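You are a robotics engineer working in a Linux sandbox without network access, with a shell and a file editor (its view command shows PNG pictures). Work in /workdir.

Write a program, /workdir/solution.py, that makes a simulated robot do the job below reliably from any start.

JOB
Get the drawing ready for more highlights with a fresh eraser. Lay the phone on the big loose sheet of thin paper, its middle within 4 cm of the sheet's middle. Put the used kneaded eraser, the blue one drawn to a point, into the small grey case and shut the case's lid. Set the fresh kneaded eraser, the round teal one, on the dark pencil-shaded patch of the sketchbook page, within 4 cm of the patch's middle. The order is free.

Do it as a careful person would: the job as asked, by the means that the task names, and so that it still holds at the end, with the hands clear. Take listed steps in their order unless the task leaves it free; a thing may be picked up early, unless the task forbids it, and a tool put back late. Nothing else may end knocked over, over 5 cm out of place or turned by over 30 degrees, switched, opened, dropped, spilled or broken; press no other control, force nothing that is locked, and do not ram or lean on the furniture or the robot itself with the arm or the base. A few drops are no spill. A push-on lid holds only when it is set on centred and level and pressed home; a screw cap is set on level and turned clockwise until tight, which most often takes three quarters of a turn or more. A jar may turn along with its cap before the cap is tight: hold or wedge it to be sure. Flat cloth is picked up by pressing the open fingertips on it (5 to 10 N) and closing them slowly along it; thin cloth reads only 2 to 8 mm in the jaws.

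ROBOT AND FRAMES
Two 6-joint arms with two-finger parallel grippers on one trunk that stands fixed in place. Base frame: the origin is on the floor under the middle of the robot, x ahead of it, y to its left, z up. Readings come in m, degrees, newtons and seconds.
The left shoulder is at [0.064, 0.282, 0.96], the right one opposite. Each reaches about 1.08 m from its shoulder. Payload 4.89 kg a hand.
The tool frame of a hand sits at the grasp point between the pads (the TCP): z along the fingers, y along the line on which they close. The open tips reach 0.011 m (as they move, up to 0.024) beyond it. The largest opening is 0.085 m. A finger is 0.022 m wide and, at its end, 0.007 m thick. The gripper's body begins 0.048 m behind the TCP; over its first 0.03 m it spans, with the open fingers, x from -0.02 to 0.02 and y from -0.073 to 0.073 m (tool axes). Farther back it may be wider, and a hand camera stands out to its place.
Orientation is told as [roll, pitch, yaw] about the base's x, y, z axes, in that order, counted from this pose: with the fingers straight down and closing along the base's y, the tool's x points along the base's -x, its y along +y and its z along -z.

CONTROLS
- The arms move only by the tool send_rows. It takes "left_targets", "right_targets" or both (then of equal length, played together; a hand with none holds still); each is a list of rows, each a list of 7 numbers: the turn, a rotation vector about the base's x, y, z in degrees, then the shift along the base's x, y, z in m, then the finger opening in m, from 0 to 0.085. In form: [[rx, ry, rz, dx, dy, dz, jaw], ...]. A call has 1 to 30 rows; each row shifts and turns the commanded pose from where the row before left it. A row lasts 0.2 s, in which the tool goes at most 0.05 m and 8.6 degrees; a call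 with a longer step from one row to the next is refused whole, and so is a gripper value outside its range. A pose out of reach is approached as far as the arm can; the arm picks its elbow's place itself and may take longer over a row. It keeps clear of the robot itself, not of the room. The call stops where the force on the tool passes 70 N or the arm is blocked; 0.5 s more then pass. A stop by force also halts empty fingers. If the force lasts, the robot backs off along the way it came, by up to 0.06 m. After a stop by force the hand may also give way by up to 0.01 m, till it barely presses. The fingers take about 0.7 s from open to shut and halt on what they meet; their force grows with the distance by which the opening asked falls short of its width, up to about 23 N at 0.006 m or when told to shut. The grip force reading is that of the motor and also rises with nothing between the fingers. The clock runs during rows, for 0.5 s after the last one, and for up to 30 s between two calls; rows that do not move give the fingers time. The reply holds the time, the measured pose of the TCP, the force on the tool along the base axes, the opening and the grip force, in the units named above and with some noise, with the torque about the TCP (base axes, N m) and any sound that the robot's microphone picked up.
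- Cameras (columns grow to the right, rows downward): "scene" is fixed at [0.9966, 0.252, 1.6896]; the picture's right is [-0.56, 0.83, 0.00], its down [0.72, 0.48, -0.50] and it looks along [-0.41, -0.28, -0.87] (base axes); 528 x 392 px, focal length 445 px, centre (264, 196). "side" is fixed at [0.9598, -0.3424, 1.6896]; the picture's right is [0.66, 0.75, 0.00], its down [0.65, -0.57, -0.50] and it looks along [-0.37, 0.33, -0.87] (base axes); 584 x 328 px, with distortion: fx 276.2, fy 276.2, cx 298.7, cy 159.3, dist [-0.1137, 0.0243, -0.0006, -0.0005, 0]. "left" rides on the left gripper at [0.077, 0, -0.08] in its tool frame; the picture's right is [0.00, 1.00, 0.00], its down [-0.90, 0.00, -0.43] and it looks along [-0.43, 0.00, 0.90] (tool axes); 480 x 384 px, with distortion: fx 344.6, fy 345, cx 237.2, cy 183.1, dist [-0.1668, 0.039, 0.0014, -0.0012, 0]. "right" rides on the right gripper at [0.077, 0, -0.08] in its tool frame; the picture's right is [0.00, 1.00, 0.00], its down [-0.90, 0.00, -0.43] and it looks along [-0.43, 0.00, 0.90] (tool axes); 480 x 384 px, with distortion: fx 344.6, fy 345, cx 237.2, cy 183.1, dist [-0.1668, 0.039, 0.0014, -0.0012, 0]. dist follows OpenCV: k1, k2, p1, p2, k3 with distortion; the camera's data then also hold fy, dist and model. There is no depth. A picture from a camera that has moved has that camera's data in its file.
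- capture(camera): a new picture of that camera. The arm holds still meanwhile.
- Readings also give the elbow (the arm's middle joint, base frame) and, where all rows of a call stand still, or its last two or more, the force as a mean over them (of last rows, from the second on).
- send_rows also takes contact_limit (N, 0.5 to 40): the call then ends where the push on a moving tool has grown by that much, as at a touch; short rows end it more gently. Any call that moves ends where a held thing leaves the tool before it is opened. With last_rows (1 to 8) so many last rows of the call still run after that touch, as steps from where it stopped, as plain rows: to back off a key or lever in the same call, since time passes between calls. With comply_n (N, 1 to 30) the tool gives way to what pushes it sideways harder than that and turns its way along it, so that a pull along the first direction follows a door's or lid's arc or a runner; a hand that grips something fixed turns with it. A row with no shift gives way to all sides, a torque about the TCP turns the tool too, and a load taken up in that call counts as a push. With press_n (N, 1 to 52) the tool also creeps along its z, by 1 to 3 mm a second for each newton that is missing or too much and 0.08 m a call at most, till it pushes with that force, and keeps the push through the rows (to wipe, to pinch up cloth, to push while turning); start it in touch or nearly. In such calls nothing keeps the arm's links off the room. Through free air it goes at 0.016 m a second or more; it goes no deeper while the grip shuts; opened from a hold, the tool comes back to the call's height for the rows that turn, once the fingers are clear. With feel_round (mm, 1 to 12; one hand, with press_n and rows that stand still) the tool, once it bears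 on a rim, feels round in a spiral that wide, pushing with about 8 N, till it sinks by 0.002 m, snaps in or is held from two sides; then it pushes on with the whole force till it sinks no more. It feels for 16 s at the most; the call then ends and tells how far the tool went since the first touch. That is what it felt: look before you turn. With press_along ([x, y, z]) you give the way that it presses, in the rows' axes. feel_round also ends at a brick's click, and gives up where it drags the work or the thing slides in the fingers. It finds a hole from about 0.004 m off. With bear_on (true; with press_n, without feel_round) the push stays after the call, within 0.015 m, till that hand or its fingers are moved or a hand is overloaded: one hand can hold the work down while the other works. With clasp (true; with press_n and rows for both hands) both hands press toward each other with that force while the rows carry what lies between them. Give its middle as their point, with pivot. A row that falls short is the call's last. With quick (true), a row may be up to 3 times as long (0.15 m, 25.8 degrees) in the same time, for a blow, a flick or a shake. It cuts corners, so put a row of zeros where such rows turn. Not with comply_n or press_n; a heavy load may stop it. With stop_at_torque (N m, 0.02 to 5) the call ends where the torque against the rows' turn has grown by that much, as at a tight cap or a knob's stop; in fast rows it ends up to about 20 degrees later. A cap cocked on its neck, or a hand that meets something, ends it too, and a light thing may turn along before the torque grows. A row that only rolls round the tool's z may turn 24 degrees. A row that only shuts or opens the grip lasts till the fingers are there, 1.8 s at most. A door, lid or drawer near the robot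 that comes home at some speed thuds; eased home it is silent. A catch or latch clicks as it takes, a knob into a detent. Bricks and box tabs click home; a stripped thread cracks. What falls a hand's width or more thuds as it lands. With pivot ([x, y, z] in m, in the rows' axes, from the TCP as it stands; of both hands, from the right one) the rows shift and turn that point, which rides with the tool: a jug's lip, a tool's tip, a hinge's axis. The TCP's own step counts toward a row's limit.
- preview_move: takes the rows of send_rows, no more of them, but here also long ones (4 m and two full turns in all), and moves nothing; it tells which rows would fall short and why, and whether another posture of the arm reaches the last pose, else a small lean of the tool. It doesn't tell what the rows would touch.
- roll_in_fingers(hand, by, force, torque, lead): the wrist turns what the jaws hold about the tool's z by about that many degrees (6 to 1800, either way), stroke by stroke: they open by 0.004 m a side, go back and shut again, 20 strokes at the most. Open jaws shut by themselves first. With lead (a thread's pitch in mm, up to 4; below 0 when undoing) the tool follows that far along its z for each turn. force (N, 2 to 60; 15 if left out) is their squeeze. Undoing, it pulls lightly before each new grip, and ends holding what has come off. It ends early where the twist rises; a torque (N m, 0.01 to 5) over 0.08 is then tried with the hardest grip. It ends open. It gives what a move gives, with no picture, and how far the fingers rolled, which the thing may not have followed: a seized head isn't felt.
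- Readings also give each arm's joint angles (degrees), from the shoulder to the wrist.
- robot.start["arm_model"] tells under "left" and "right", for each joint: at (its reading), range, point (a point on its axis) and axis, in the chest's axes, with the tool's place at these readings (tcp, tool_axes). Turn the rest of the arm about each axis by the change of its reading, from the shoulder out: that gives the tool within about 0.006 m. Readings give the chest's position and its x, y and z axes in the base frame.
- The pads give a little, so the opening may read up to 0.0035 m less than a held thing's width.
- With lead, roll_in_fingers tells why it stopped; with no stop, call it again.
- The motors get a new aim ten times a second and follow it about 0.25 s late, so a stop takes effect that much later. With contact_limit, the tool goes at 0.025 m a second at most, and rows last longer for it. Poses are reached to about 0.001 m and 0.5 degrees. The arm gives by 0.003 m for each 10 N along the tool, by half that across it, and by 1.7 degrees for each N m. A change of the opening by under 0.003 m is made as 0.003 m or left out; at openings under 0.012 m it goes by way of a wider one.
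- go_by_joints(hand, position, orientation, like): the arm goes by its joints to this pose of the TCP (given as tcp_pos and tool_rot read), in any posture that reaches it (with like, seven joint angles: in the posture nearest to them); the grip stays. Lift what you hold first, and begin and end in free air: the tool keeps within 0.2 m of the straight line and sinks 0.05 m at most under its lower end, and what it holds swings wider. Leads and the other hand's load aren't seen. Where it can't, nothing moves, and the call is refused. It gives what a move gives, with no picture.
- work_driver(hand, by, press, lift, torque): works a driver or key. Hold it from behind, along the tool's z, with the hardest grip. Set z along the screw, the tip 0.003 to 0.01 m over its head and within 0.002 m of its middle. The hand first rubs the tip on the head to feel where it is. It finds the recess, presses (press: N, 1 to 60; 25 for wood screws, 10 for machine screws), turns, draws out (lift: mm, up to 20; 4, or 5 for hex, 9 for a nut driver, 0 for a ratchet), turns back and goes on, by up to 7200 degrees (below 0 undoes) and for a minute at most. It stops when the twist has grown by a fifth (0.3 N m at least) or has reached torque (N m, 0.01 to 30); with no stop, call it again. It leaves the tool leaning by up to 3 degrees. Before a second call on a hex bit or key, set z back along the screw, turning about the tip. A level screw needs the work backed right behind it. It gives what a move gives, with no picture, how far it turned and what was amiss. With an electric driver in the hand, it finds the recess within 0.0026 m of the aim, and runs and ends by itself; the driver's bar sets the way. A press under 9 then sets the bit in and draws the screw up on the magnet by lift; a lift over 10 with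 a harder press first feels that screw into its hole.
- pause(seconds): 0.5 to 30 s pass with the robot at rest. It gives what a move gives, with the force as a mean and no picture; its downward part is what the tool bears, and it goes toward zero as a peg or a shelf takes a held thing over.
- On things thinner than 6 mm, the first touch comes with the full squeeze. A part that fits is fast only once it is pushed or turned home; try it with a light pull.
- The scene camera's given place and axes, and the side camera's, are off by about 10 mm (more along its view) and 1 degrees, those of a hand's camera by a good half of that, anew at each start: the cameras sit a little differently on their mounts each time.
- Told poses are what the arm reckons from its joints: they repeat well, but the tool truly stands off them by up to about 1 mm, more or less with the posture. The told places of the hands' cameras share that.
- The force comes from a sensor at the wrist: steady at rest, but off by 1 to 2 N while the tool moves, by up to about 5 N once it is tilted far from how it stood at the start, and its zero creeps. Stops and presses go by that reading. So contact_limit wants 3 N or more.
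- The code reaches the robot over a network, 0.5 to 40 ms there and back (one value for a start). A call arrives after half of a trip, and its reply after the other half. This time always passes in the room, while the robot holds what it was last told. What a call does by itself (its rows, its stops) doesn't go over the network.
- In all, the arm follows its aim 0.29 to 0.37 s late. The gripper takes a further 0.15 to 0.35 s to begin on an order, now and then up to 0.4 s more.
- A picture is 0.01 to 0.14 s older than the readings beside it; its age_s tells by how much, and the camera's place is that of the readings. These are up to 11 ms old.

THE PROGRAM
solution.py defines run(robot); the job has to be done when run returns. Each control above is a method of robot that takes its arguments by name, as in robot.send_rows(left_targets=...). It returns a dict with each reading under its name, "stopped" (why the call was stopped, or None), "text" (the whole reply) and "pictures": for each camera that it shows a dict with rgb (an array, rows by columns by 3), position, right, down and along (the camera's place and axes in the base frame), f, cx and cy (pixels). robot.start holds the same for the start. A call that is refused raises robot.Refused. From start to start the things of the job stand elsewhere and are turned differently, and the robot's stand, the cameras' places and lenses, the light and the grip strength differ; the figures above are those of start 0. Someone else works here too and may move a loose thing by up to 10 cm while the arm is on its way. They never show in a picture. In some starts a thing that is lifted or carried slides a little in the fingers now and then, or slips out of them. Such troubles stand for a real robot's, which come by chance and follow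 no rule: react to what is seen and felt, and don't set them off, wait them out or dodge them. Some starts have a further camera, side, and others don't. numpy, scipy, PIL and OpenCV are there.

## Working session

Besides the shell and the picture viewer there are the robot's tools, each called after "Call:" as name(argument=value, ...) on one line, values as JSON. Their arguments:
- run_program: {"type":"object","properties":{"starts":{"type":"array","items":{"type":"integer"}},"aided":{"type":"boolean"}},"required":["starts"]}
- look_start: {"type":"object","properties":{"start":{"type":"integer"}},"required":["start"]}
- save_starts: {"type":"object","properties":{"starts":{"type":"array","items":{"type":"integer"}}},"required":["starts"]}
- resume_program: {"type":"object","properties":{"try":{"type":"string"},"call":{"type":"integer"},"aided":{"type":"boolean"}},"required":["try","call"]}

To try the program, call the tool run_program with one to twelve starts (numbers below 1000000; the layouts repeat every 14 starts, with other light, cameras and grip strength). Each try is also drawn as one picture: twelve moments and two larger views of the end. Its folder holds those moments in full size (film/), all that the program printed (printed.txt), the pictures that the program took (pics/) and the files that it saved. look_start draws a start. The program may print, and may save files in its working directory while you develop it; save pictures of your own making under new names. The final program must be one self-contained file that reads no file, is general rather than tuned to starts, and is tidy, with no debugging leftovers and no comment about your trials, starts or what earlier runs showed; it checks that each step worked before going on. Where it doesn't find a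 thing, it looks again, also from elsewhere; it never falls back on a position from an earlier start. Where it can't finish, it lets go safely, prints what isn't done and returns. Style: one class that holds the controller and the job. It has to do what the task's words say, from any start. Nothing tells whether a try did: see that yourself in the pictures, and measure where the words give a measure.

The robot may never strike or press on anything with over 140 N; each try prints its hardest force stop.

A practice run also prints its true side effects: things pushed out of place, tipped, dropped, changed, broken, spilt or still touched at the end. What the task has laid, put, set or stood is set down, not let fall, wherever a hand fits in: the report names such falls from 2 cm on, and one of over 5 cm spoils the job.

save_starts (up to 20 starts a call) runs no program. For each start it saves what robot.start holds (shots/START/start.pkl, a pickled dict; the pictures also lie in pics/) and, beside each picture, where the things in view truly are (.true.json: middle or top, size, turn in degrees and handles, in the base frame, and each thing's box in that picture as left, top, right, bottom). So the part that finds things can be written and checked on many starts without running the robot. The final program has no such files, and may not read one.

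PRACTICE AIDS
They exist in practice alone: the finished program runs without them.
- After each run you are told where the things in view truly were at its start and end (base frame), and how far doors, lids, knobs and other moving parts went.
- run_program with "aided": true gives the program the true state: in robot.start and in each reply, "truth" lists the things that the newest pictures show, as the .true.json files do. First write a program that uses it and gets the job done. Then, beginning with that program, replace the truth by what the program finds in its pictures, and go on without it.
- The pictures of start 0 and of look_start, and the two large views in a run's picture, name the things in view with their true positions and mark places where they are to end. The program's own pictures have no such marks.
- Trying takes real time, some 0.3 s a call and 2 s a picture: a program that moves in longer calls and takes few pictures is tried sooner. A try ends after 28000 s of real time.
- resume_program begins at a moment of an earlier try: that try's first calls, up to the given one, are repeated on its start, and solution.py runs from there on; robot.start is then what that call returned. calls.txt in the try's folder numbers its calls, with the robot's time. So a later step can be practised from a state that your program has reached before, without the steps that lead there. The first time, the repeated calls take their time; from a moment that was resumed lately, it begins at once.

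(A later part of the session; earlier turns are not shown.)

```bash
        """The camera's place and axes, corrected for how it sits on its mount."""
        mount = self.mount[view["hand"]] if mount is None else mount
        return view["place"] + view["axes"] @ mount[3:], view["axes"] @ Rotation.from_rotvec(mount[:3]).as_matrix()

    def project(self, view, points):
        place, axes = self.camera(view)
        local = (np.asarray(points) - place) @ axes
        depth = np.maximum(local[..., 2], 1e-3)
        x, y = np.clip(local[..., 0] / depth, -2, 2), np.clip(local[..., 1] / depth, -2, 2)
        k1, k2, p1, p2, k3 = view["dist"]
        r2 = x * x + y * y
        gain = 1 + r2 * (k1 + r2 * (k2 + r2 * k3))
        u = x * gain + 2 * p1 * x * y + p2 * (r2 + 2 * x * x)
        v = y * gain + p1 * (r2 + 2 * y * y) + 2 * p2 * x * y
        lens = view["lens"]
        return np.stack([lens[0, 0] * u + lens[0, 2], lens[1, 1] * v + lens[1, 2]], -1)

    @staticmethod
    def rays(view, pixels):
        flat = cv2.undistortPointsIter(np.asarray(pixels, float).reshape(-1, 1, 2), view["lens"], view["dist"],
                                       None, None, (cv2.TERM_CRITERIA_COUNT, 20, 0)).reshape(-1, 2)
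        return np.c_[flat, np.ones(len(flat))]

    @staticmethod
    def on_level(camera, rays, z):
        """Where a camera's rays meet a level plane."""
        place, axes = camera
        ways = rays @ axes.T
        return place[:2] + ways[:, :2] * ((z - place[2]) / ways[:, 2:])

    @staticmethod
    def sample(image, pixels):
        pixels = pixels.astype(np.float32)
        return cv2.remap(image, pixels[..., 0], pixels[..., 1], cv2.INTER_LINEAR, borderValue=0)

    def plan_view(self, view, image, centre, cells, cell, z):
        """An image as a level plane would show it from straight above: x along the columns, y along the rows."""
        steps = np.arange(-cells, cells + 1) * cell
        x, y = np.meshgrid(centre[0] + steps, centre[1] + steps)
        return self.sample(image, self.project(view, np.stack([x, y, np.full_like(x, z)], -1)))

    def develop(self, view):
        """Adds to a view its balanced colours, its lightness, where it shows cloth, and what the hand leaves free."""
        colour = (cv2.GaussianBlur(view["rgb"], (0, 0), 0.8) + 2) / self.white[view["hand"]]
        view["colour"] = colour
        view["light"] = np.log(colour.max(2) + 0.04)
        view["cloth"] = np.clip((0.76 - colour[..., 2] / colour[..., :2].max(2)) / 0.2, 0, 1)
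        y, z = view["opening"] / 2, self.tip_reach(view["opening"])
        finger = [(0.012, y - 0.001, z), (0.012, y + 0.008, z), (0.009, y + 0.015, z - 0.005),
                  (0.012, y - 0.001, z - 0.04), (0.012, y + 0.015, z - 0.04)]
        linkage = [(0.02, y, z - 0.038), (0.02, y + 0.015, z - 0.038), (0.015, y + 0.033, z - 0.047),
                   (0.015, 0.072, -0.055), (0.02, 0.7 * y, -0.045)]
        eraser = [(0.027, 0, z), (0.02, 0.011, z + 0.003), (0.02, 0.011, z - 0.013), (0.027, 0, z - 0.008)]
        view["between"] = self.unhidden(view, [finger, linkage])
        view["free"] = view["between"] * self.unhidden(view, [eraser] if view["load"] in ERASERS else [])
        return view

    def unhidden(self, view, parts):
        """The mask of a picture without its border and without these parts of the hand, mirrored in x and y."""
        free = np.zeros(view["rgb"].shape[:2], np.uint8)
        free[2:-2, 2:-2] = 1
        axes = self.tool_axes(view["pose"])
        for part in parts:
            for side in (-1, 1):
                corners = np.vstack([np.array(part) * [end, side, 1] for end in (-1, 1)])
                pixels = self.project(view, view["pose"][:3] + corners @ axes.T)
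                cv2.fillConvexPoly(free, cv2.convexHull(pixels.round().astype(np.int32)), 0)
        return cv2.erode(free, np.ones((5, 5), np.uint8)).astype(np.float32)

    # ------------------------------------------------------------- calibration

    def calibrate(self):
        """Finds how each hand's camera sits on its mount, and the table's height, from the tablecloth's pattern."""
        for shift in (0.0, 0.07):
            spots = {"left": np.array([0.42 + shift, 0.42]), "right": np.array([0.42, shift - 0.1])}
            views = []
            for yaw, pitch, distance in ((0, 10, 0.32), (15, 10, 0.32), (55, -8, 0.3),
                                         (95, 18, 0.3), (-30, 20, 0.28), (-75, 0, 0.3)):
                views += self.look_with_both({"left": self.aimed(spots["left"], distance, -yaw, pitch),
                                              "right": self.aimed(spots["right"], distance, yaw + 20, pitch)})
            agreed = [self.fit_mount([view for view in views if view["hand"] == hand], spots[hand]) for hand in HANDS]
            if all(agreed):
                return
        raise RuntimeError("the cameras could not be calibrated")

    def fit_mount(self, views, centre):
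        """Adjusts a camera's mount until its views of the cloth agree. Returns whether they do."""
        hand = views[0]["hand"]
        usual, spread = np.r_[np.zeros(6), TABLE], np.array([0.01] * 3 + [0.006] * 3 + [0.01])
        self.mount[hand] = np.zeros(6)

        def gaps(guess):
            cameras = [self.camera(view, guess[:6]) for view in views]
            return np.concatenate([
                (self.on_level(cameras[i], first, guess[6]) - self.on_level(cameras[j], second, guess[6])).ravel()
                * 0.6 / (cameras[i][0][2] + cameras[j][0][2] - 2 * guess[6]) for i, j, first, second in matches])

        def misfit(guess):
            gap = gaps(guess) / 0.0003
            return np.r_[np.sign(gap) * np.sqrt(np.log1p(gap * gap) / 20), (guess - usual) / spread]

        rounds = [([(i, j) for i in range(j)], 6) for j in range(1, len(views))]
        rounds.append(([(i, j) for j in range(len(views)) for i in range(j)], 3))
        matches = []
        for number, (pairs, reach) in enumerate(rounds, 1):
            maps = [self.cloth_map(view, centre) for view in views]
            if number == len(rounds):
                matches = []
            for i, j in pairs:
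                spots = self.match_cloth(maps[i], maps[j], reach) + np.tile(centre, 2)
                if len(spots) >= 8:
                    level = np.full(len(spots), self.table)
                    matches.append((i, j, self.rays(views[i], self.project(views[i], np.c_[spots[:, :2], level])),
                                    self.rays(views[j], self.project(views[j], np.c_[spots[:, 2:], level]))))
            if matches:
                best = least_squares(misfit, np.r_[self.mount[hand], self.table], x_scale=spread).x
                self.mount[hand], self.table = best[:6], best[6]
        return len(matches) >= 8 and np.median(abs(gaps(best))) < 0.0005

    def cloth_map(self, view, centre):
        """The cloth's pattern from above, a millimetre to the pixel, and where nothing but cloth is near."""
        red, green, blue = cv2.split(cv2.GaussianBlur(view["rgb"], (0, 0), 0.7))
        cloth = (blue < 0.55 * red) & (red > 25) & (red > 0.95 * green)
        layers = np.dstack([np.log(green + 0.5 * red + 8), cloth.astype(np.float32)])
        light, cloth = cv2.split(self.plan_view(view, layers, centre, 260, 0.001, self.table))
        return cv2.GaussianBlur(light, (0, 0), 1) - cv2.GaussianBlur(light, (0, 0), 4), cv2.blur(cloth, (37, 37)) >= 0.9

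    @staticmethod
    def match_cloth(first, second, reach, half=14):
        """Rows of x, y in one cloth map and x, y in another, from their middles, that show the same spot."""
        size, wide = len(first[0]), half + reach
        found = []
        for row in range(wide + 1, size - wide - 1, 20):
            for col in range(wide + 1, size - wide - 1, 20):
                if not (first[1][row, col] and second[1][row, col]):
                    continue
                score = cv2.matchTemplate(second[0][row - wide:row + wide + 1, col - wide:col + wide + 1],
                                          first[0][row - half:row + half + 1, col - half:col + half + 1],
                                          cv2.TM_CCOEFF_NORMED)
                y, x = np.unravel_index(score.argmax(), score.shape)
                if score[y, x] < 0.8 or not (0 < y < 2 * reach and 0 < x < 2 * reach):
                    continue
                peak = score[y - 1:y + 2, x - 1:x + 2]
                twist = (peak[2, 2] + peak[0, 0] - peak[2, 0] - peak[0, 2]) / 4
                curve = np.array([[peak[1] @ [1, -2, 1], twist], [twist, peak[:, 1] @ [1, -2, 1]]])
                if np.linalg.eigvalsh(curve)[1] < -0.03:
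                    fine = np.linalg.solve(curve, [(peak[1, 0] - peak[1, 2]) / 2, (peak[0, 1] - peak[2, 1]) / 2])
                    found.append([col, row, col + x - reach + fine[0], row + y - reach + fine[1]])
        return (np.array(found).reshape(-1, 4) - size // 2) * 0.001

    # ------------------------------------------------- things of a known shape

    @staticmethod
    def slab(length, width, corner, heights):
        """The corners of a box with rounded upright edges, a ring of twelve at each height."""
        angles = np.radians([90 * quarter + part for quarter in range(4) for part in (0, 45, 90)])
        signs = np.repeat([(1, 1), (-1, 1), (-1, -1), (1, -1)], 3, axis=0)
        ring = signs * [length / 2 - corner, width / 2 - corner] + corner * np.c_[np.cos(angles), np.sin(angles)]
        return np.vstack([np.c_[ring, np.full(12, z)] for z in heights])

    def solids(self, name, pose):
        """The convex parts of a thing at a pose, each as its corners."""
        if name == "sheet":
            parts = [self.slab(*SHEET, 0.001, [PAPER])]
        elif name == "patch":
            parts = [np.c_[PATCH, np.full(len(PATCH), PAPER)]]
        elif name == "phone":
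            parts = [self.slab(*PHONE[:2], 0.009, [PAPER + 0.002, PAPER + 0.01])]
        else:
            lid = [(x, *(HINGE + self.turn(-pose[3], 2) @ [-along, across]))
                   for x in (-0.032, 0.032) for along in (0.001, LID_LENGTH) for across in (-0.001, 0.001)]
            parts = [self.slab(*CASE[:2], 0.005, [0.001, CASE[2]]), np.array(lid)]
        return [part @ self.turn(pose[2]).T + [pose[0], pose[1], self.table] for part in parts]

    @staticmethod
    def evidence(name, light_in, light_out, cloth_in, cloth_out):
        """How well, from 0 to 1, what shows inside and outside an edge suits this thing."""
        step = light_out - light_in
        if name == "phone":
            return np.clip(step / 0.9, 0, 1)
        if name == "patch":
            return np.clip(step / 0.35, 0, 1) * (1 - cloth_in) * (1 - cloth_out)
        if name == "sheet":
            return np.maximum(cloth_out, np.clip(step / 0.09, 0, 1)) * (1 - cloth_in) * (light_in > -0.9)
        return np.maximum(cloth_out, 0.6 * np.clip(abs(step) / 0.3, 0, 1)) * (1 - cloth_in) * (light_in > -1.9)

    def edge_marks(self, name, lid):
        """Rows of x, y, z and outward direction along the level edges of a thing at the origin."""
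        parts = self.solids(name, (0, 0, 0, lid))
        rings = [parts[0][:12], parts[0][12:]] if name == "case" else [parts[0][-12:]]
        edges = [edge for ring in rings for edge in zip(ring, np.roll(ring, -1, 0))]
        if name == "case" and lid > 90:
            edges.append(parts[1][[6, 2]])
        marks = []
        for a, b in edges:
            count = round(np.linalg.norm(b - a) / {"sheet": 0.03, "case": 0.011}.get(name, 0.014))
            outward = np.degrees(np.arctan2(a[0] - b[0], b[1] - a[1]))
            marks += [(*(a + (b - a) * (k + 0.5) / count), outward) for k in range(count)]
        return np.array(marks)

    def edge_maps(self, name, views, centre, cells, cell, z):
        """For sixteen directions, a plan of the evidence for an edge of the thing that faces that way."""
        gap = {"sheet": 2.0, "patch": 1.7, "phone": 1.3, "case": 1.5}[name]
        size = 2 * cells + 1
        total, seen = np.zeros((2, 16, size, size), np.float32)
        for view in views:
            layers = np.dstack([view["light"], view["cloth"], view["free"]])
            plan = cv2.GaussianBlur(self.plan_view(view, layers, centre, cells, cell, z), (0, 0), 0.6)
            beside = [cv2.warpAffine(plan, np.c_[np.eye(2), self.turn(22.5 * k, 2) @ [-gap, 0]], (size, size))
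                      for k in range(16)]
            for k in range(16):
                outer, inner = beside[k], beside[k - 8]
                shown = np.minimum(outer[..., 2], inner[..., 2]) > 0.98
                total[k] += shown * self.evidence(name, inner[..., 0], outer[..., 0], inner[..., 1], outer[..., 1])
                seen[k] += shown
        return (total + 0.003) / (seen + 0.01)

    def sweep(self, name, views, centre, half, lid=LID_OPEN):
        """Tries a thing's outline at all places and turns in a square, and returns the three best poses."""
        cell = 0.002 if name == "case" else 0.003
        yaws = {"sheet": np.arange(0, 180, 1.5), "phone": np.arange(0, 180, 4),
                "patch": np.arange(0, 360, 4), "case": np.arange(0, 360, 7.5)}[name]
        marks = self.edge_marks(name, lid)
        cells, margin = round(half / cell), int(np.hypot(marks[:, 0], marks[:, 1]).max() / cell) + 2
        maps = {z: self.edge_maps(name, views, centre, cells + margin, cell, z) for z in set(marks[:, 2])}
        size = 2 * cells + 1
        scores = np.zeros((len(yaws), size, size), np.float32)
        for score, yaw in zip(scores, yaws):
            spots = np.round(marks[:, :2] @ self.turn(yaw, 2).T / cell).astype(int) + margin
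            for (col, row), (z, outward) in zip(spots, marks[:, 2:]):
                score += maps[z][round((outward + yaw) / 22.5) % 16, row:row + size, col:col + size]
        poses = []
        for _ in range(3):
            k, row, col = np.unravel_index(scores.argmax(), scores.shape)
            pose = [centre[0] + (col - cells) * cell, centre[1] + (row - cells) * cell, yaws[k]]
            poses.append(np.array(pose + [lid] if name == "case" else pose))
            scores[np.arange(k - 4, k + 5) % len(yaws), max(row - 7, 0):row + 8, max(col - 7, 0):col + 8] = 0
        return poses

    def silhouette(self, name, pose, view):
        """Points round a thing as a view shows it: their weights on its corners, their pixels and their normals."""
        parts = self.solids(name, pose)
        corners = np.vstack(parts)
        flat = [self.project(view, part).astype(np.float32) for part in parts]
        hulls = [cv2.convexHull(pixels, returnPoints=False).ravel() for pixels in flat]
        unit = np.eye(len(corners))
        owners, mixes, sides = [], [], []
        for owner, hull in enumerate(hulls):
            ring = hull + sum(map(len, parts[:owner]))
            for a, b in zip(ring, np.roll(ring, -1)):
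                count = int(np.linalg.norm(corners[a] - corners[b]) / (0.008 if name in ("sheet", "patch") else 0.003))
                mixes += [unit[a] + (unit[b] - unit[a]) * (k + 0.5) / count for k in range(count)]
                sides += [corners[b] - corners[a]] * count
                owners += [owner] * count
        mixes = np.array(mixes)
        pixels = self.project(view, mixes @ corners)
        tangents = self.project(view, mixes @ corners + 0.01 * np.array(sides)) - pixels
        normals = tangents[:, ::-1] * [1, -1] / (np.linalg.norm(tangents, axis=1, keepdims=True) + 1e-9)
        outer = [all(cv2.pointPolygonTest(flat[k][hull], tuple(map(float, pixel)), True) < -2
                     for k, hull in enumerate(hulls) if k != owner) for owner, pixel in zip(owners, pixels + 2 * normals)]
        return mixes[outer], pixels[outer], normals[outer]

    def snap(self, name, view, pixels, normals, reach):
        """Moves outline pixels along their normals onto the picture's edges: which show, where, and how clearly."""
        count = int(2 * max(reach, 2)) + 5
        steps = np.arange(-count, count + 1) * 0.5
        lines = pixels[:, None] + steps[None, :, None] * normals[:, None]
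        shown = self.sample(view["free"], lines).min(1) > 0.98
        channel = np.ascontiguousarray(view["colour"][..., 1 if name in ("phone", "patch") else 2])
        light, cloth, level = (self.sample(image, lines) for image in (view["light"], view["cloth"], channel))
        clear = self.evidence(name, light[:, :-10], light[:, 10:], cloth[:, :-10], cloth[:, 10:])
        slope = abs(level[:, 7:-3] - level[:, 3:-7])
        best = (slope * (0.05 + clear) * np.exp(-0.7 * (steps[5:-5] / steps[-6]) ** 2))[:, 1:-1].argmax(1) + 1
        line = np.arange(len(best))
        before, peak, after = (slope[line, best + k] for k in (-1, 0, 1))
        fine = np.clip((after - before) / (2 * np.maximum(2 * peak - before - after, 1e-6)), -1, 1)
        return shown, pixels + (steps[best + 5] + 0.5 * fine)[:, None] * normals, clear[line, best]

    def refine(self, name, views, pose, reaches=(0.008, 0.004, 0.002)):
        """Fits a thing's outline to the pictures. Returns its pose and how much of the outline they bear out."""
        slack = 3.0 if name in ("sheet", "patch") else 0.8
        spread = np.array([0.01, 0.01, 5, 4][:len(pose)] + [0.3])

        def gaps(guess):
            corners = np.vstack(self.solids(name, guess[:-1]))
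            return np.concatenate([((self.project(view, mixes @ corners) - found) * normals).sum(1)
                                   for view, mixes, found, normals in edges]) + guess[-1]

        def misfit(guess):
            gap = gaps(guess) / slack
            return np.r_[np.sign(gap) * np.sqrt(weights * np.log1p(gap * gap)), (guess - start) / spread]

        for reach in reaches:
            edges, weights, whole = [], [], 0
            for view in views:
                mixes, pixels, normals = self.silhouette(name, pose, view)
                whole += len(pixels) / len(views)
                if len(pixels) >= 5:
                    scale = view["lens"][0, 0] / np.linalg.norm(view["place"] - [pose[0], pose[1], self.table])
                    shown, found, clear = self.snap(name, view, pixels, normals, reach * scale)
                    edges.append((view, mixes[shown], found[shown], normals[shown]))
                    weights = np.r_[weights, clear[shown]]
            if len(weights) < 10:
                return pose, 0.0
            start = np.r_[pose, 0]
            best = least_squares(misfit, start, x_scale=spread, max_nfev=25, xtol=1e-4, ftol=1e-4).x
            pose = best[:-1]
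        return pose, np.sum(weights * (abs(gaps(best)) < 2 * slack)) / max(len(weights), 0.5 * whole)

    def paleness(self, views, pose):
        """How much paler the screen is at the end away from the phone's keys than at the opposite corner."""
        block = np.array([[(x, y, PAPER + PHONE[2]) for y in np.linspace(0.023, 0.032, 5)]
                          for x in np.linspace(-0.064, -0.035, 10)])
        means = []
        for yaw in (pose[2], pose[2] + 180):
            points = block @ self.turn(yaw).T + [pose[0], pose[1], self.table]
            light, free = (np.array([self.sample(view[layer], self.project(view, points)) for view in views])
                           for layer in ("light", "free"))
            means.append(np.sum(light * free) / max(free.sum(), 1))
        return means[0] - means[1]

    def fit_shape(self, name, views, centre, half):
        """The pose of a thing of known shape in a square round the centre, or None."""
        guesses = self.sweep(name, views, centre, half)
        if name == "case" and self.lid_pushed:
            guesses += self.sweep(name, views, centre, half, lid=0.0)
            guesses += [np.r_[self.where[name][:3], lid] for lid in (0, 20, 45, 70, 95)]
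        pose, fit = max((self.refine(name, views, guess) for guess in guesses), key=lambda result: result[1])
        if name == "phone":
            paleness = self.paleness(views, pose)
            pose[2] += 180 * (paleness < 0)
            fit *= abs(paleness) > 0.2
        return pose if fit >= LEAST_FIT[name] else None

    # ----------------------------------------------- the erasers, by their hue

    def blobs(self, view, height):
        """The blue-green patches of a view, as they would lie at this height over the table."""
        red, green, blue = cv2.split(np.log(cv2.GaussianBlur(view["colour"], (0, 0), 0.6)))
        tint = green - red - 0.35 * (blue - green)
        putty = ((tint > 0.165) & (tint < 0.62) & (green - red > 0.13) & (green > -2.0)
                 & (blue - green > -0.12 - 0.35 * np.minimum(tint, 0.45)) & (blue - green < 0.2))
        mask = cv2.morphologyEx(putty.astype(np.uint8), cv2.MORPH_OPEN, np.ones((3, 3), np.uint8))
        found = []
        for contour in cv2.findContours(mask * (view["between"] > 0), cv2.RETR_EXTERNAL, cv2.CHAIN_APPROX_NONE)[0]:
            if cv2.contourArea(contour) < 30:
                continue
            rim = self.on_level(self.camera(view), self.rays(view, contour[:, 0]), self.table + height)
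            hull = cv2.convexHull((1000 * rim).astype(np.float32))
            moments = cv2.moments(hull)
            if moments["m00"] < 100:
                continue
            inertia = np.array([[moments["mu20"], moments["mu11"]], [moments["mu11"], moments["mu02"]]])
            spread, axes = np.linalg.eigh(inertia / moments["m00"])
            inside = cv2.drawContours(np.zeros_like(mask), [contour], 0, 1, -1) > 0
            found.append({"pose": np.r_[np.array([moments["m10"], moments["m01"]]) / moments["m00"] / 1000,
                                        np.degrees(np.arctan2(axes[1, 1], axes[0, 1]))],
                          "traits": np.r_[np.median(tint[inside]), 4 * np.sqrt(spread[::-1]) / 1000],
                          "ragged": 1 - cv2.contourArea(contour) / cv2.contourArea(cv2.convexHull(contour)),
                          "outline": hull[:, 0] / 1000})
        return found

    def fit_eraser(self, name, views, centre, half):
        """The pose of an eraser in a square round the centre, or None. Its outline is noted."""
        usual, spread = ERASERS[name]

        def misfit(blob):
            return np.sum(((blob["traits"] - usual) / spread) ** 2) + (blob["ragged"] / 0.1) ** 2

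        blobs = [blob for view in views for blob in self.blobs(view, 0.011)
                 if max(abs(blob["pose"][:2] - centre[:2])) < half and misfit(blob) < 18
                 and (self.headphones is None or self.apart(blob["pose"], self.headphones) > HEADPHONES_RADIUS)]
        if not blobs:
            return None
        best = min(blobs, key=misfit)
        self.outline[name] = best["outline"]
        return best["pose"]

    def held_outline(self):
        """The outline of the eraser between the fingers in the last view, from the TCP in the hand's yaw, or None."""
        pose = self.view["pose"]
        for blob in self.blobs(self.view, self.tip_height(pose) + 0.005):
            if self.apart(blob["pose"], pose) < 0.016 and blob["traits"][1] > 0.02:
                return (blob["outline"] - pose[:2]) @ self.turn(pose[5], 2)
        return None

    def fit_headphones(self, views):
        """The middle of the headphones, the one tall thing that is in the way, by their lime padding; or None."""
        centre, cell, cells = WORK_AREA[0], 0.003, 170
        plan = np.zeros((2 * cells + 1, 2 * cells + 1), np.uint8)
        for view in views:
            red, green, blue = cv2.split(cv2.GaussianBlur(view["colour"], (0, 0), 1.5))
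            lime = ((green > 0.98 * red) & (blue < 0.45 * green) & (green > 0.3)) * view["free"]
            plan |= self.plan_view(view, lime, centre, cells, cell, self.table + 0.05) > 0.5
        rows, cols = np.nonzero(cv2.morphologyEx(plan, cv2.MORPH_OPEN, np.ones((5, 5), np.uint8)))
        if len(rows) < 100:
            return None
        points = (np.c_[cols, rows] - cells) * cell + centre
        points = points[np.linalg.norm(points - np.median(points, axis=0), axis=1) < 0.16]
        return (points.min(0) + points.max(0)) / 2 if len(points) else None

    # --------------------------------------------------------------- searching

    def detect(self, name, views, centre, half):
        """Seeks a thing in these views and notes its pose. Returns whether it showed."""
        pose = (self.fit_eraser if name in ERASERS else self.fit_shape)(name, views, centre, half)
        if pose is not None:
            self.where[name] = pose
        return pose is not None

    def survey(self, *names):
        """Looks over the whole table with both hands, from other places each time, for these things."""
        self.park()
        yaw, shift = ((0, [0, 0]), (25, [0.04, -0.05]), (-25, [-0.04, 0.04]))[self.surveys % 3]
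        self.surveys += 1
        views = []
        for left, right, distance, pitch in (([0.42, 0.27], [0.42, -0.15], 0.45, 20), ([0.78, 0.25], [0.76, -0.15], 0.48, 5)):
            views += self.look_with_both({"left": self.aimed(np.add(left, shift), distance, yaw, pitch),
                                          "right": self.aimed(np.add(right, shift), distance, yaw, pitch)})
        self.send({hand: self.rows(hand, [REST[hand]], 0.04) for hand in HANDS if hand != self.hand})
        for hand in HANDS:
            self.white.setdefault(hand, self.white_of([view for view in views if view["hand"] == hand]))
        views = [self.develop(view) for view in views]
        self.headphones = self.fit_headphones(views)
        return all([self.detect(name, views, *WORK_AREA) for name in names])

    @staticmethod
    def white_of(views):
        """The colour in which a camera shows white paper."""
        colours = np.vstack([cv2.blur(view["rgb"], (5, 5))[::4, ::4].reshape(-1, 3) for view in views])
        greys = colours[(colours.min(1) > 0.62 * colours.max(1)) & (colours.max(1) > 60) & (colours.max(1) < 245)]
        greys = greys[greys[:, 1] >= np.percentile(greys[:, 1], 65)]
        return np.median(greys / greys[:, 1:2], 0) * np.median(greys[:, 1])

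    def look_closely(self, name):
        """Looks at a thing where it was last seen, and once more if it lies off that. Returns whether it showed."""
        for _ in range(3):
            last = self.where[name]
            yaw = self.bearing(last)
            if name in ("phone", "used eraser"):
                yaw = self.nearest(last[2], yaw, 180)
            if not self.detect(name, [self.look_at(last, VIEW_RANGE[name], yaw)], last, 0.13):
                return False
            if self.apart(self.where[name], last) < 0.025:
                return True
        return False

    def find(self, name):
        """A thing's pose from a close look, sought from farther off and then over the whole table if need be."""
        if name in self.where:
            if self.look_closely(name):
                return self.where[name]
            last = self.where[name]
            for swing in (35, -35):
                view = self.look_at(last, VIEW_RANGE[name] + 0.12, self.bearing(last) + swing)
                if self.detect(name, [view], last, 0.22) and self.look_closely(name):
                    return self.where[name]
        if not self.load and self.survey(name) and self.look_closely(name):
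            return self.where[name]
        raise RuntimeError(f"the {name} is nowhere to be seen")

    def unmoved(self, name):
        """Whether a new picture, from where the hand is, still shows a thing where it was last seen."""
        view, last = self.look(), self.where[name]
        if name in ERASERS:
            return any(self.apart(blob["pose"], last) < 0.008 and blob["traits"][1] > 0.02 for blob in self.blobs(view, 0.012))
        pose, fit = self.refine(name, [view], last, (0.004, 0.002))
        return fit > 0.4 and self.apart(pose, last) < 0.005

    # ---------------------------------------------------------------- handling

    def reach_round(self, name, spot, yaw, opening, closed):
        """Lowers the open fingers round a thing, feels for the surface and backs off far enough to close them."""
        self.jaw[self.hand] = opening
        above = self.upright(spot, yaw)
        self.move(above, self.at_height(above, LOW), step=0.02)
        if not self.unmoved(name):
            raise RuntimeError(f"the {name} has been moved")
        if not self.feel(self.at_height(above, -0.004), force=4.0) or self.tip_height(self.pose()) > PAPER + 0.004:
            raise RuntimeError(f"the fingers did not come down beside the {name}")
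        above[2] = self.pose()[2] + self.tip_reach(closed) - self.tip_reach(opening) + 0.002
        self.move(above)
        if not self.unmoved(name):
            raise RuntimeError(f"the {name} is not between the fingers")
        self.load, self.taken_from = name, above

    def holding(self):
        if self.load == "phone":
            return abs(self.state[f"{self.hand}_width"] - PHONE[1]) < 0.004
        self.look()
        return self.held_outline() is not None

    def lift(self, height):
        self.rise(height, step=0.008)
        if not self.holding():
            raise RuntimeError(f"the {self.load} did not come up")

    def take_phone(self):
        """Takes the phone by its long sides, a little off its middle so as to spare the keys."""
        phone = self.find("phone")
        spot = phone[:2] + self.turn(phone[2], 2) @ [-0.012, 0]
        self.reach_round("phone", spot, self.nearest(phone[2], self.bearing(spot), 180), WIDE_OPEN, PHONE[1])
        self.grip(PHONE[1] - 0.007)
        self.lift(0.03)

    def take_eraser(self, name, attempt):
        """Takes an eraser across its length, squeezing the soft stuff only lightly."""
        eraser = self.find(name)
        yaw = eraser[2] if name == "used eraser" else self.bearing(eraser) + 60 * attempt
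        yaw = self.nearest(yaw, self.bearing(eraser), 180)
        width = np.ptp(self.outline[name] @ self.turn(yaw, 2)[:, 1])
        closed = width - 0.005
        self.reach_round(name, eraser, yaw, width + 0.02, closed)
        for opening in (closed, closed - 0.003, closed - 0.006):
            self.grip(opening)
            if self.state[f"{self.hand}_grasp_force"] > 1.8:
                break
        self.lift(LOW)

    def release(self, gap):
        """Opens the fingers by a gap and draws them up."""
        self.where[self.load] = np.r_[self.pose()[:2], self.pose()[5]]
        self.grip(min(self.jaw[self.hand] + gap, WIDE_OPEN))
        self.load = None
        self.rise(LOW, step=0.005)
        self.rise()

    def set_down(self):
        """Lowers the load until it rests, and lets go."""
        self.feel(self.at_height(self.pose(), -0.002))
        self.release(0.015)

    def recover(self):
        """After a mishap, puts back what the hand still holds and lifts the hand clear."""
        if self.load and self.holding():
            self.rise(HIGH if self.load == "used eraser" else LOW)
            back = self.at_height(self.taken_from, self.tip_height(self.pose()))
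            self.send({self.hand: self.rows(self.hand, self.route(self.pose(), back, 0.05), 0.03)})
            self.set_down()
        elif self.load:
            self.release(0.015)
        self.rise()

    # ----------------------------------------------------------------- the job

    def eraser_stowed(self):
        """Whether the used eraser lies in the case, or lay in it when the lid was pushed."""
        if not self.lid_pushed:
            self.choose_hand("used eraser", "case")
            case = self.find("case")
            inside = [(blob["outline"] - case[:2]) @ self.turn(case[2], 2) for blob in self.blobs(self.view, 0.012)
                      if blob["traits"][1] > 0.025]
            self.stowed = any(np.all(abs(outline) < CASE_INSIDE / 2 + 0.002) for outline in inside)
        return self.stowed

    def way_into_case(self, outline):
        """The pose over the case that leaves the held eraser and the fingers most room from its walls."""
        case = self.where["case"]
        reach = self.jaw[self.hand] / 2 + 0.015
        points = np.vstack([outline, [(x, y) for x in (-0.0085, 0.0085) for y in (-reach, reach)]])
        choices = []
        for twist in np.r_[48:68:2, 114:134:2, 228:248:2, 294:314:2]:
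            turned = points @ self.turn(twist, 2).T
            room = np.min(CASE_INSIDE - np.ptp(turned, axis=0)) / 2
            spot = case[:2] - self.turn(case[2], 2) @ (turned.min(0) + turned.max(0)) / 2
            yaw = self.nearest(case[2] + twist, self.bearing(case))
            awkward = 0.003 * (twist > 180) + 0.01 * (abs(yaw - self.bearing(case)) > 140)
            detour = 0.00001 * abs(yaw - self.pose()[5])
            choices.append((awkward + detour - room, self.at_height(np.r_[spot, 0, 0, 0, yaw], HIGH)))
        for _, pose in sorted(choices, key=lambda choice: choice[0]):
            if self.reachable(pose, self.at_height(pose, 0)):
                return pose
        raise RuntimeError("the case is out of reach")

    def stow_eraser(self, attempt):
        """Carries the used eraser low over the table, up past the lid, and sets it on the case's floor."""
        self.take_eraser("used eraser", attempt)
        above = self.way_into_case(self.held_outline())
        self.move(*[self.at_height(pose, np.interp(self.apart(pose, above), (0.11, 0.17), (HIGH, LOW)))
                    for pose in self.route(self.pose(), above, 0.05)])
        for _ in range(4):
            self.rise()
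            if not self.unmoved("case"):
                self.find("case")
            if self.held_outline() is None:
                raise RuntimeError("the used eraser has left the fingers")
            above = self.way_into_case(self.held_outline())
            self.move(above, self.at_height(above, LOW), step=0.02)
            if not self.unmoved("case") or self.held_outline() is None:
                continue
            self.feel(self.at_height(above, 0.001))
            if self.tip_height(self.pose()) < 0.013:
                self.move(self.pose() + [0, 0, 0.001, 0, 0, 0])
                self.release(0.005)
                return
        raise RuntimeError("the used eraser would not go into the case")

    def lid_shut(self):
        """Whether the lid has been felt to lie on the rim and is seen to stay there."""
        self.choose_hand("case")
        return self.find("case")[3] < 10 and self.lid_pressed

    def shut_lid(self, attempt):
        """Pushes the lid over from behind with the closed fingertips and eases it down onto the rim."""
        case = self.where["case"]
        self.jaw[self.hand] = 0.0
        yaws = sorted((self.nearest(case[2] + twist, self.bearing(case)) for twist in (90, 270)),
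                      key=lambda yaw: abs(yaw - self.bearing(case)))
        for yaw in yaws:
            path = [self.at_height(np.r_[case[:2] + self.turn(case[2], 2) @ [0, behind], 0, 0, 0, yaw], height)
                    for behind, height in ((0.08, HIGH), (0.08, 0.062), (0.025, 0.062), (0.01, 0.06),
                                           (-0.002, 0.048), (-0.008, 0.038), (-0.01, 0.034), (-0.01, 0.02))]
            if self.reachable(*path):
                break
        self.move(path[0])
        self.lid_pushed, self.lid_pressed = True, False
        if self.feel(path[1], force=4.0, step=0.005) or not self.unmoved("case"):
            raise RuntimeError("the fingers did not get behind the lid")
        self.feel(*path[2:-1], force=4.0, step=0.005)
        touched = self.feel(path[-1], force=4.0, step=0.001)
        self.lid_pressed = touched and -0.003 < self.tip_height(self.pose()) - CASE[2] < PAPER + 0.003
        self.rise()

    def phone_laid(self):
        """Whether the phone lies in the middle of the sheet."""
        self.choose_hand("phone", "sheet")
        sheet = self.find("sheet")
        return self.detect("phone", [self.view], sheet, 0.2) and self.apart(self.where["phone"], sheet) < 0.025

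    def lay_phone(self, attempt):
        self.take_phone()
        offset = self.pose()[:2] - self.where["phone"][:2]
        goal = self.upright(self.where["sheet"][:2] + offset, self.pose()[5])
        self.move(*self.route(self.pose(), self.at_height(goal, 0.03), 0.09), step=0.02)
        self.set_down()

    def patch_middle(self):
        patch = self.where["patch"]
        return patch[:2] + self.turn(patch[2], 2) @ PATCH.mean(0) * 0

    def eraser_set(self):
        """Whether the fresh eraser sits in the middle of the shaded patch."""
        self.choose_hand("fresh eraser", "patch")
        self.find("patch")
        middle = self.patch_middle()
        return self.detect("fresh eraser", [self.view], middle, 0.12) and self.apart(self.where["fresh eraser"], middle) < 0.02

    def set_eraser(self, attempt):
        self.take_eraser("fresh eraser", attempt)
        middle = self.patch_middle()
        goal = self.upright(middle, self.nearest(self.bearing(middle), self.pose()[5], 360))
        self.move(*self.route(self.pose(), self.at_height(goal, LOW), 0.05), step=0.03)
        self.set_down()

    def tried(self, action, *arguments):
        """What an action returns; or None, with the hand empty and clear, if it went wrong."""
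        try:
            return action(*arguments)
        except (RuntimeError, ValueError, self.robot.Refused) as trouble:
            print(f"Setback: {trouble}")
        for _ in range(2):
            try:
                return self.recover()
            except (RuntimeError, ValueError, self.robot.Refused) as trouble:
                print(f"Setback while getting clear: {trouble}")
        return None

    def prepare(self):
        self.calibrate()
        self.survey(*VIEW_RANGE)
        return True

    def run(self):
        """Works at each step until it is seen to be done, and goes over them all until none needs more."""
        steps = {"the used eraser is not in the case": (self.eraser_stowed, self.stow_eraser),
                 "the case's lid is not shut": (self.lid_shut, self.shut_lid),
                 "the phone is not in the middle of the sheet": (self.phone_laid, self.lay_phone),
                 "the fresh eraser is not on the shaded patch": (self.eraser_set, self.set_eraser)}
        done, attempts = dict.fromkeys(steps, False), dict.fromkeys(steps, 0)
        busy = self.tried(self.prepare) or self.tried(self.prepare)
        while busy:
            busy = False
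            for lack, (check, action) in steps.items():
                if action == self.shut_lid and not self.stowed:
                    continue
                while not (seen := self.tried(check)) and attempts[lack] < ATTEMPTS:
                    if seen is not None:
                        self.tried(action, attempts[lack])
                    attempts[lack] += 1
                    busy = True
                done[lack] = bool(seen)
        self.tried(self.park)
        lacking = [lack for lack in steps if not done[lack]]
        print("Not done: " + "; ".join(lacking) + "." if lacking else "All done.")


def run(robot):
    DrawingJob(robot).run()
E
cat > debug.py <<'E'


# ======== development only ========
import pickle as _pk, traceback as _tb, time as _tm
NAMES={'phone':'mobile phone','case':'eraser case','used eraser':'pointed kneaded eraser','fresh eraser':'round kneaded eraser'}
def _f(a,k=1000,n=1): return '['+' '.join(f'{x*k:.{n}f}' for x in np.ravel(a))+']'
class Spy:
    def __init__(s,r,job): s._r=r; s._j=job; s.start=r.start; s.Refused=r.Refused; s.n=0
    def __getattr__(s,k):
        f=getattr(s._r,k)
        def g(**kw):
            rep=f(**kw); s.n+=1
            for t in rep.get('truth') or []: s._j.T[t['name']]=t
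            if 'heard' in rep.get('text',''): s._j.log('HEARD',rep['text'][rep['text'].index('heard'):][:60].split('\n')[0])
            if k=='preview_move' and 'fall short' in rep['text']: s._j.log('preview',rep['text'][:150])
            return rep
        return g
class Dbg(DrawingJob):
    def __init__(s,robot):
        s.T={}; s.lines=[]; s.views=[]; s.fits=[]
        super().__init__(Spy(robot,s))
    def log(s,*a): s.lines.append(f"{s.state['time_s']:6.1f} #{s.robot.n} "+' '.join(map(str,a)))
    def err(s,name,pose):
        t=s.T.get(NAMES.get(name))
        if t is None or pose is None: return ''
        e=f" err {_f(pose[:2]-t['centre'][:2])}"
        if 'yaw' in t: e+=f" {s.nearest(pose[2]-t['yaw']-90*(name=='phone'),0):.1f}"
        return e
    def capture(s,hand):
        v=super().capture(hand); v['T']=dict(s.T); v['n']=s.robot.n
        s.views.append({**v,'jpg':v['rgb'].astype(np.uint8),'rgb':None}); return v
    def refine(s,*a,**k):
        r=super().refine(*a,**k); s.fits.append(r); return r
    def detect(s,name,views,centre,half):
        s.fits=[]; ok=super().detect(name,views,centre,half); p=s.where[name] if ok else None
        extra=' q '+_f(sorted([f[1] for f in s.fits])[::-1][:3],1,2) if s.fits else ''
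        if name in ERASERS: extra=' '.join(_f(b['traits']*[100,1000,1000],1,0)+f"{b['ragged']:.2f}" for v in views for b in s.blobs(v,0.011) if ok and s.apart(b['pose'],p)<0.012)
        s.log('detect',name,s.hand[0],len(views),None if p is None else _f(p[:2],1,3)+_f(p[2:],1,0),s.err(name,p),extra); return ok
    def unmoved(s,name):
        s.fits=[]; ok=super().unmoved(name); last=s.where[name]
        if s.fits: x=f"q {s.fits[0][1]:.2f} d {_f(s.fits[0][0][:2]-last[:2])} {_f(s.fits[0][0][2:]-last[2:],1)}"+s.err(name,s.fits[0][0])
        else: x=' '.join(_f(b['pose'][:2]-last[:2])+_f(b['traits'][1:]) for b in s.blobs(s.view,0.012) if s.apart(b['pose'],last)<0.03)
        s.log('unmoved',name,ok,x); return ok
    def held_outline(s):
        o=super().held_outline()
        if s.view.get('logged') is None:
            s.view['logged']=1; t=s.T.get(NAMES[s.load]); p=s.view['pose']
            s.log('held',None if o is None else _f(o.min(0))+_f(o.max(0)),'F',s.state[s.hand+'_grasp_force'],'true '+_f((np.array(t['centre'])-p[:3])@s.turn(p[5])) if t else '')
        return o
    def feel(s,*a,**k):
        r=super().feel(*a,**k); st=s.state['stopped']
        s.log('feel',r,f"tips {s.tip_height(s.pose())*1000:.1f} lean {_f(s.pose()[3:5],1,0)} yaw {s.pose()[5]:.0f}",'' if not st or 'changed by as much' in st else st); return r
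    def grip(s,o):
        super().grip(o); s.log('grip',f'{o*1000:.1f}',s.state[s.hand+'_width'],s.state[s.hand+'_grasp_force'])
    def way_into_case(s,o):
        p=super().way_into_case(o); s.log('way twist',f"{(p[5]-s.where['case'][2])%360:.0f} yaw {p[5]:.0f} off",_f((p[:2]-s.where['case'][:2])@s.turn(s.where['case'][2],2))); return p
    def fit_mount(s,views,c):
        r=super().fit_mount(views,c); s.log('mount',views[0]['hand'],r,_f(np.degrees(s.mount[views[0]['hand']][:3]),1,2),_f(s.mount[views[0]['hand']][3:]),f'{s.table:.4f}'); return r
    def tried(s,action,*a):
        def g(*a):
            try: r=action(*a)
            except Exception as e:
                s.log('TROUBLE',action.__name__,repr(e)[:260],'' if isinstance(e,RuntimeError) else _tb.format_exc()[-900:]); raise
            s.log('==',action.__name__,r); return r
        return super().tried(g,*a)
def run(robot):
    j=Dbg(robot); t=_tm.process_time()
    try: j.run()
    finally:
        j.log('cpu',round(_tm.process_time()-t),'pictures',len(j.views))
        open('log.txt','w').write('\n'.join(j.lines)+'\n')
        _pk.dump(dict(views=j.views,mount=j.mount,white=j.white,table=j.table,where=j.where,headphones=j.headphones),open('views.pkl','wb'))
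E
cat > mk.sh <<'E'
#!/bin/sh
# mk.sh [d] : build solution.py (d = with development log)
cd /workdir/dev
if [ "$1" = d ]; then cat core.py debug.py > ../solution.py; else cp core.py ../solution.py; fi
python3 -m py_compile ../solution.py && rm -rf ../__pycache__ && echo built $1
E
chmod +x mk.sh; ./mk.sh d
cat > t_n.py <<'E'
import pickle,time,numpy as np
from core import *
from p2 import truth, err
class R: start=pickle.load(open('/workdir/shots/0/start.pkl','rb')); Refused=KeyError
def conv(j,p):
    class Rb:
        def capture(s,camera): return {'pictures':{camera:p}}
    j.robot=Rb(); h=p['hand']; pos,Rm=p['tcp']
    j.state[h+'_tcp_pos']=pos; j.state[h+'_tool_rot']=Rotation.from_matrix(Rm@FINGERS_DOWN).as_euler('xyz',degrees=True); j.state[h+'_width']=p['w']
    v=j.capture(h); v['tag']=p['tag']; return v
for s in (0,9,13):
    j=DrawingJob(R); V,T=pickle.load(open(f'/workdir/data/v{s}.pkl','rb')); V=[conv(j,p) for p in V]; t=time.time()
    for h,c in (('left',[0.42,0.42]),('right',[0.42,-0.1])): print(j.fit_mount([v for v in V if v['tag']=='cal' and v['hand']==h],np.array(c)),np.round(j.mount[h]*1000,1),round(j.table,4),end=' ')
    print(round(time.time()-t,1))
    S=[v for v in V if v['tag']=='survey']
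    for h in HANDS: j.white[h]=j.white_of([v for v in S if v['hand']==h])
    for v in V: j.develop(v)
    j.headphones=j.fit_headphones(S); print(' hp',j.headphones,T['folding headphones']['centre'])
    for n in VIEW_RANGE:
        t=time.time(); ok=j.detect(n,S,*WORK_AREA)
        print('  ',n,ok,err(j.where[n],truth(T,n),n) if n not in ERASERS else np.round(j.where[n],3),round(time.time()-t,1))
    for n in ('sheet','phone','case'):
        v=[v for v in V if v['tag']==n][0]; ok=j.detect(n,[v],j.where[n],0.13); print('  close',n,ok,err(j.where[n],truth(T,n),n),round(j.refine(n,[v],j.where[n])[1],2))
E
python3 t_n.py
```

```text
built d
True [-7.1  1.6 14.2  2.5  5.2  9.4] 0.7594 True [  9.4  -7.9 -12.8   2.9  -1.8   8.4] 0.7588 5.9
 hp [0.6225 0.216 ] [0.618, 0.212, 0.784]
   sheet True d  -0.5   1.0  -0.1 0.7
   patch True d   1.5   6.7  -1.1 0.3
   phone True d   0.6   0.9  -0.1 0.3
   case True d   0.3   2.6   0.4 lid 119 1.4
   used eraser True [  0.57   -0.248 114.636] 0.0
   fresh eraser True [ 0.847  0.18  49.94 ] 0.0
  close sheet True d  -1.5   1.0  -0.2 0.9
  close phone True d   0.4   0.3   0.3 0.66
  close case True d   0.7  -0.1  -0.3 lid 125 0.96
True [  0.2  -4.8 -11.1   1.3  -3.7   2. ] 0.7597 True [ 10.3   1.7  10.8   5.   -7.8 -10.7] 0.7589 5.6
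 hp [0.6225 0.2625] [0.618, 0.262, 0.784]
   sheet True d   0.7   0.2  -0.0 0.6
   patch True d   2.0   5.1  -0.7 0.4
   phone True d   0.6  -0.7  -0.1 0.4
   case True d  -0.6   1.0   0.1 lid 122 1.5
   used eraser True [  0.646  -0.164 112.327] 0.0
   fresh eraser True [ 0.849  0.228 50.458] 0.0
  close sheet True d  -0.0   0.4  -0.3 0.87
  close phone True d   0.3   0.4  -0.8 0.77
  close case True d   1.1   0.8  -0.1 lid 122 0.99
True [ 9.9  2.7 -8.9 -1.5  0.5  6.8] 0.7597 True [ 11.1  -5.5   1.   -0.5  -1.4 -13.7] 0.7596 6.5
 hp [0.6735 0.162 ] [0.668, 0.162, 0.784]
   sheet True d   1.6   0.7   0.1 0.7
   patch True d   3.4   5.3  -0.4 0.4
   phone True d   1.3   0.3  -0.3 0.4
   case True d   1.4  -0.6  -0.1 lid 123 1.7
   used eraser True [  0.697  -0.265 113.344] 0.0
   fresh eraser True [ 8.96000e-01  1.35000e-01 -1.36256e+02] 0.0
  close sheet True d   0.9   0.8   0.0 0.87
  close phone True d   0.8   0.1  -0.1 0.68
  close case True d   3.4   2.8  -0.6 lid 119 0.91
```

Call:
run_program(starts=[5,9], aided=true)

```text
start 5: the program ran to its end; ended at 176 s after 185 calls; force stops 0; side effects: none; picture: runs/012_start5/film.png
truly, at the start (base frame, m): mobile phone middle [0.649, -0.084, 0.771], turned -91.0 degrees; sketchbook middle [0.764, -0.101, 0.763], turned -91.0 degrees; pointed kneaded eraser middle [0.645, -0.216, 0.772]; eraser case middle [0.363, 0.15, 0.773], turned -10.0 degrees; eraser case lid middle [0.37, 0.191, 0.812], turned to 120.0 degrees (shut 0.0, open 120.0); round kneaded eraser middle [0.846, 0.178, 0.769]; plain ear cup middle [0.58, 0.199, 0.801], turned to 0.0 degrees (shut 0.0, open 95.0); headphones power key middle [0.652, 0.211, 0.831], slid to -0.0 (shut 0.0, open 0.001); folding headphones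 middle [0.618, 0.212, 0.784], turned -90.0 degrees; keyed ear cup middle [0.672, 0.22, 0.8], turned to 0.0 degrees (shut 0.0, open 95.0); white eraser chip middle [0.616, 0.152, 0.762], turned -90.0 degrees; phone volume key middle [0.688, -0.124, 0.771], slid to -0.0 (shut 0.0, open 0.001); thin paper sheet middle [0.76, -0.045, 0.765], its own corners [[0.555, 0.108, 0.764], [0.535, -0.168, 0.765], [0.972, -0.199, 0.765], [0.964, 0.08, 0.765]], 100% lying open; clear wrapper middle [0.852, 0.183, 0.761], its own corners [[0.836, 0.202, 0.76], [0.827, 0.164, 0.76], [0.869, 0.165, 0.761], [0.874, 0.206, 0.762]], 100% lying open
truly, at the end (base frame, m): mobile phone middle [0.762, -0.045, 0.771], turned -91.0 degrees; sketchbook middle [0.764, -0.101, 0.763], turned -91.0 degrees; pointed kneaded eraser middle [0.65, -0.219, 0.773]; eraser case middle [0.363, 0.15, 0.773], turned -10.0 degrees; eraser case lid middle [0.37, 0.191, 0.812], turned to 120.0 degrees (shut 0.0, open 120.0); round kneaded eraser middle [0.846, 0.178, 0.769]; plain ear cup middle [0.58, 0.199, 0.801], turned to 0.0 degrees (shut 0.0, open 95.0); folding headphones middle [0.618, 0.212, 0.784], turned -90.0 degrees; keyed ear cup middle [0.672, 0.22, 0.8], turned to 0.0 degrees (shut 0.0, open 95.0)
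truly, parts that move: eraser case lid turns from 0 (shut) to 120 (open) degrees: 120 at the start, 120 to 120 on the way, 120 at the end; plain ear cup turns from 0 (shut) to 95 (open) degrees: 0 at the start, 0 to 0 on the way, 0 at the end; headphones power key slides from 0 (shut) to 1 (open) mm: -0 at the start, -0 to -0 on the way, -0 at the end; keyed ear cup turns from 0 (shut) to 95 (open) degrees: 0 at the start, 0 to 0 on the way, 0 at the end; phone volume key slides from 0 (shut) to 1 (open) mm: -0 at the start, -0 to -0 on the way, -0 at the end; phone power key slides from 0 (shut) to 1 (open) mm: -0 at the start, -0 to -0 on the way, -0 at the end
Setback: the case is nowhere to be seen
Setback: the case is nowhere to be seen
Setback: the case is nowhere to be seen
Setback: the case is nowhere to be seen
Setback: the case is nowhere to be seen
Setback: the case is nowhere to be seen
Setback: the case is nowhere to be seen
Setback: the case is nowhere to be seen
Setback: the case is nowhere to be seen
Not done: the used eraser is not in the case; the case's lid is not shut.

start 9: the program ran to its end; ended at 150 s after 162 calls; force stops 0; side effects: none; picture: runs/012_start9/film.png
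truly, at the start (base frame, m): mobile phone middle [0.649, -0.034, 0.771], turned -91.0 degrees; sketchbook middle [0.764, -0.051, 0.763], turned -91.0 degrees; pointed kneaded eraser middle [0.645, -0.166, 0.772]; eraser case middle [0.281, -0.158, 0.773], turned 143.0 degrees; eraser case lid middle [0.256, -0.192, 0.812], turned to 120.0 degrees (shut 0.0, open 120.0); round kneaded eraser middle [0.846, 0.228, 0.769]; headphones power key middle [0.652, 0.261, 0.831], slid to -0.0 (shut 0.0, open 0.001); plain ear cup middle [0.58, 0.249, 0.801], turned to 0.0 degrees (shut 0.0, open 95.0); white eraser chip middle [0.616, 0.202, 0.762], turned -90.0 degrees; keyed ear cup middle [0.672, 0.27, 0.8], turned to 0.0 degrees (shut 0.0, open 95.0); folding headphones middle [0.618, 0.262, 0.784], turned -90.0 degrees; phone power key middle [0.66, -0.073, 0.771], slid to -0.0 (shut 0.0, open 0.001); phone volume key middle [0.688, -0.074, 0.771], slid to -0.0 (shut 0.0, open 0.001); thin paper sheet middle [0.76, 0.005, 0.765], its own corners [[0.555, 0.158, 0.764], [0.535, -0.118, 0.765], [0.972, -0.149, 0.765], [0.964, 0.13, 0.765]], 100% lying open; clear wrapper middle [0.852, 0.233, 0.761], its own corners [[0.836, 0.252, 0.76], [0.827, 0.214, 0.76], [0.869, 0.215, 0.761], [0.874, 0.256, 0.762]], 100% lying open
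truly, at the end (base frame, m): mobile phone middle [0.763, 0.005, 0.771], turned -91.0 degrees; sketchbook middle [0.764, -0.051, 0.763], turned -91.0 degrees; pointed kneaded eraser middle [0.648, -0.167, 0.773]; eraser case middle [0.281, -0.158, 0.773], turned 143.0 degrees; eraser case lid middle [0.256, -0.192, 0.812], turned to 120.0 degrees (shut 0.0, open 120.0); round kneaded eraser middle [0.846, 0.228, 0.769]; plain ear cup middle [0.58, 0.249, 0.801], turned to 0.0 degrees (shut 0.0, open 95.0); folding headphones middle [0.618, 0.262, 0.784], turned -90.0 degrees; keyed ear cup middle [0.672, 0.27, 0.8], turned to 0.0 degrees (shut 0.0, open 95.0)
truly, parts that move: eraser case lid turns from 0 (shut) to 120 (open) degrees: 120 at the start, 120 to 120 on the way, 120 at the end; headphones power key slides from 0 (shut) to 1 (open) mm: -0 at the start, -0 to -0 on the way, -0 at the end; plain ear cup turns from 0 (shut) to 95 (open) degrees: 0 at the start, 0 to 0 on the way, 0 at the end; keyed ear cup turns from 0 (shut) to 95 (open) degrees: 0 at the start, 0 to 0 on the way, 0 at the end; phone power key slides from 0 (shut) to 1 (open) mm: -0 at the start, -0 to -0 on the way, -0 at the end; phone volume key slides from 0 (shut) to 1 (open) mm: -0 at the start, -0 to -0 on the way, -0 at the end
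Setback: the case is nowhere to be seen
Setback: the case is nowhere to be seen
Setback: the case is nowhere to be seen
Setback: the case is nowhere to be seen
Setback: matmul: Input operand 1 has a mismatch in its core dimension 0, with gufunc signature (n?,k),(k,m?)->(n?,m?) (size 32 is different from 0)
Setback: the case is nowhere to be seen
Setback: the case is nowhere to be seen
Setback: matmul: Input operand 1 has a mismatch in its core dimension 0, with gufunc signature (n?,k),(k,m?)->(n?,m?) (size 32 is different from 0)
Not done: the used eraser is not in the case; the case's lid is not shut.
```

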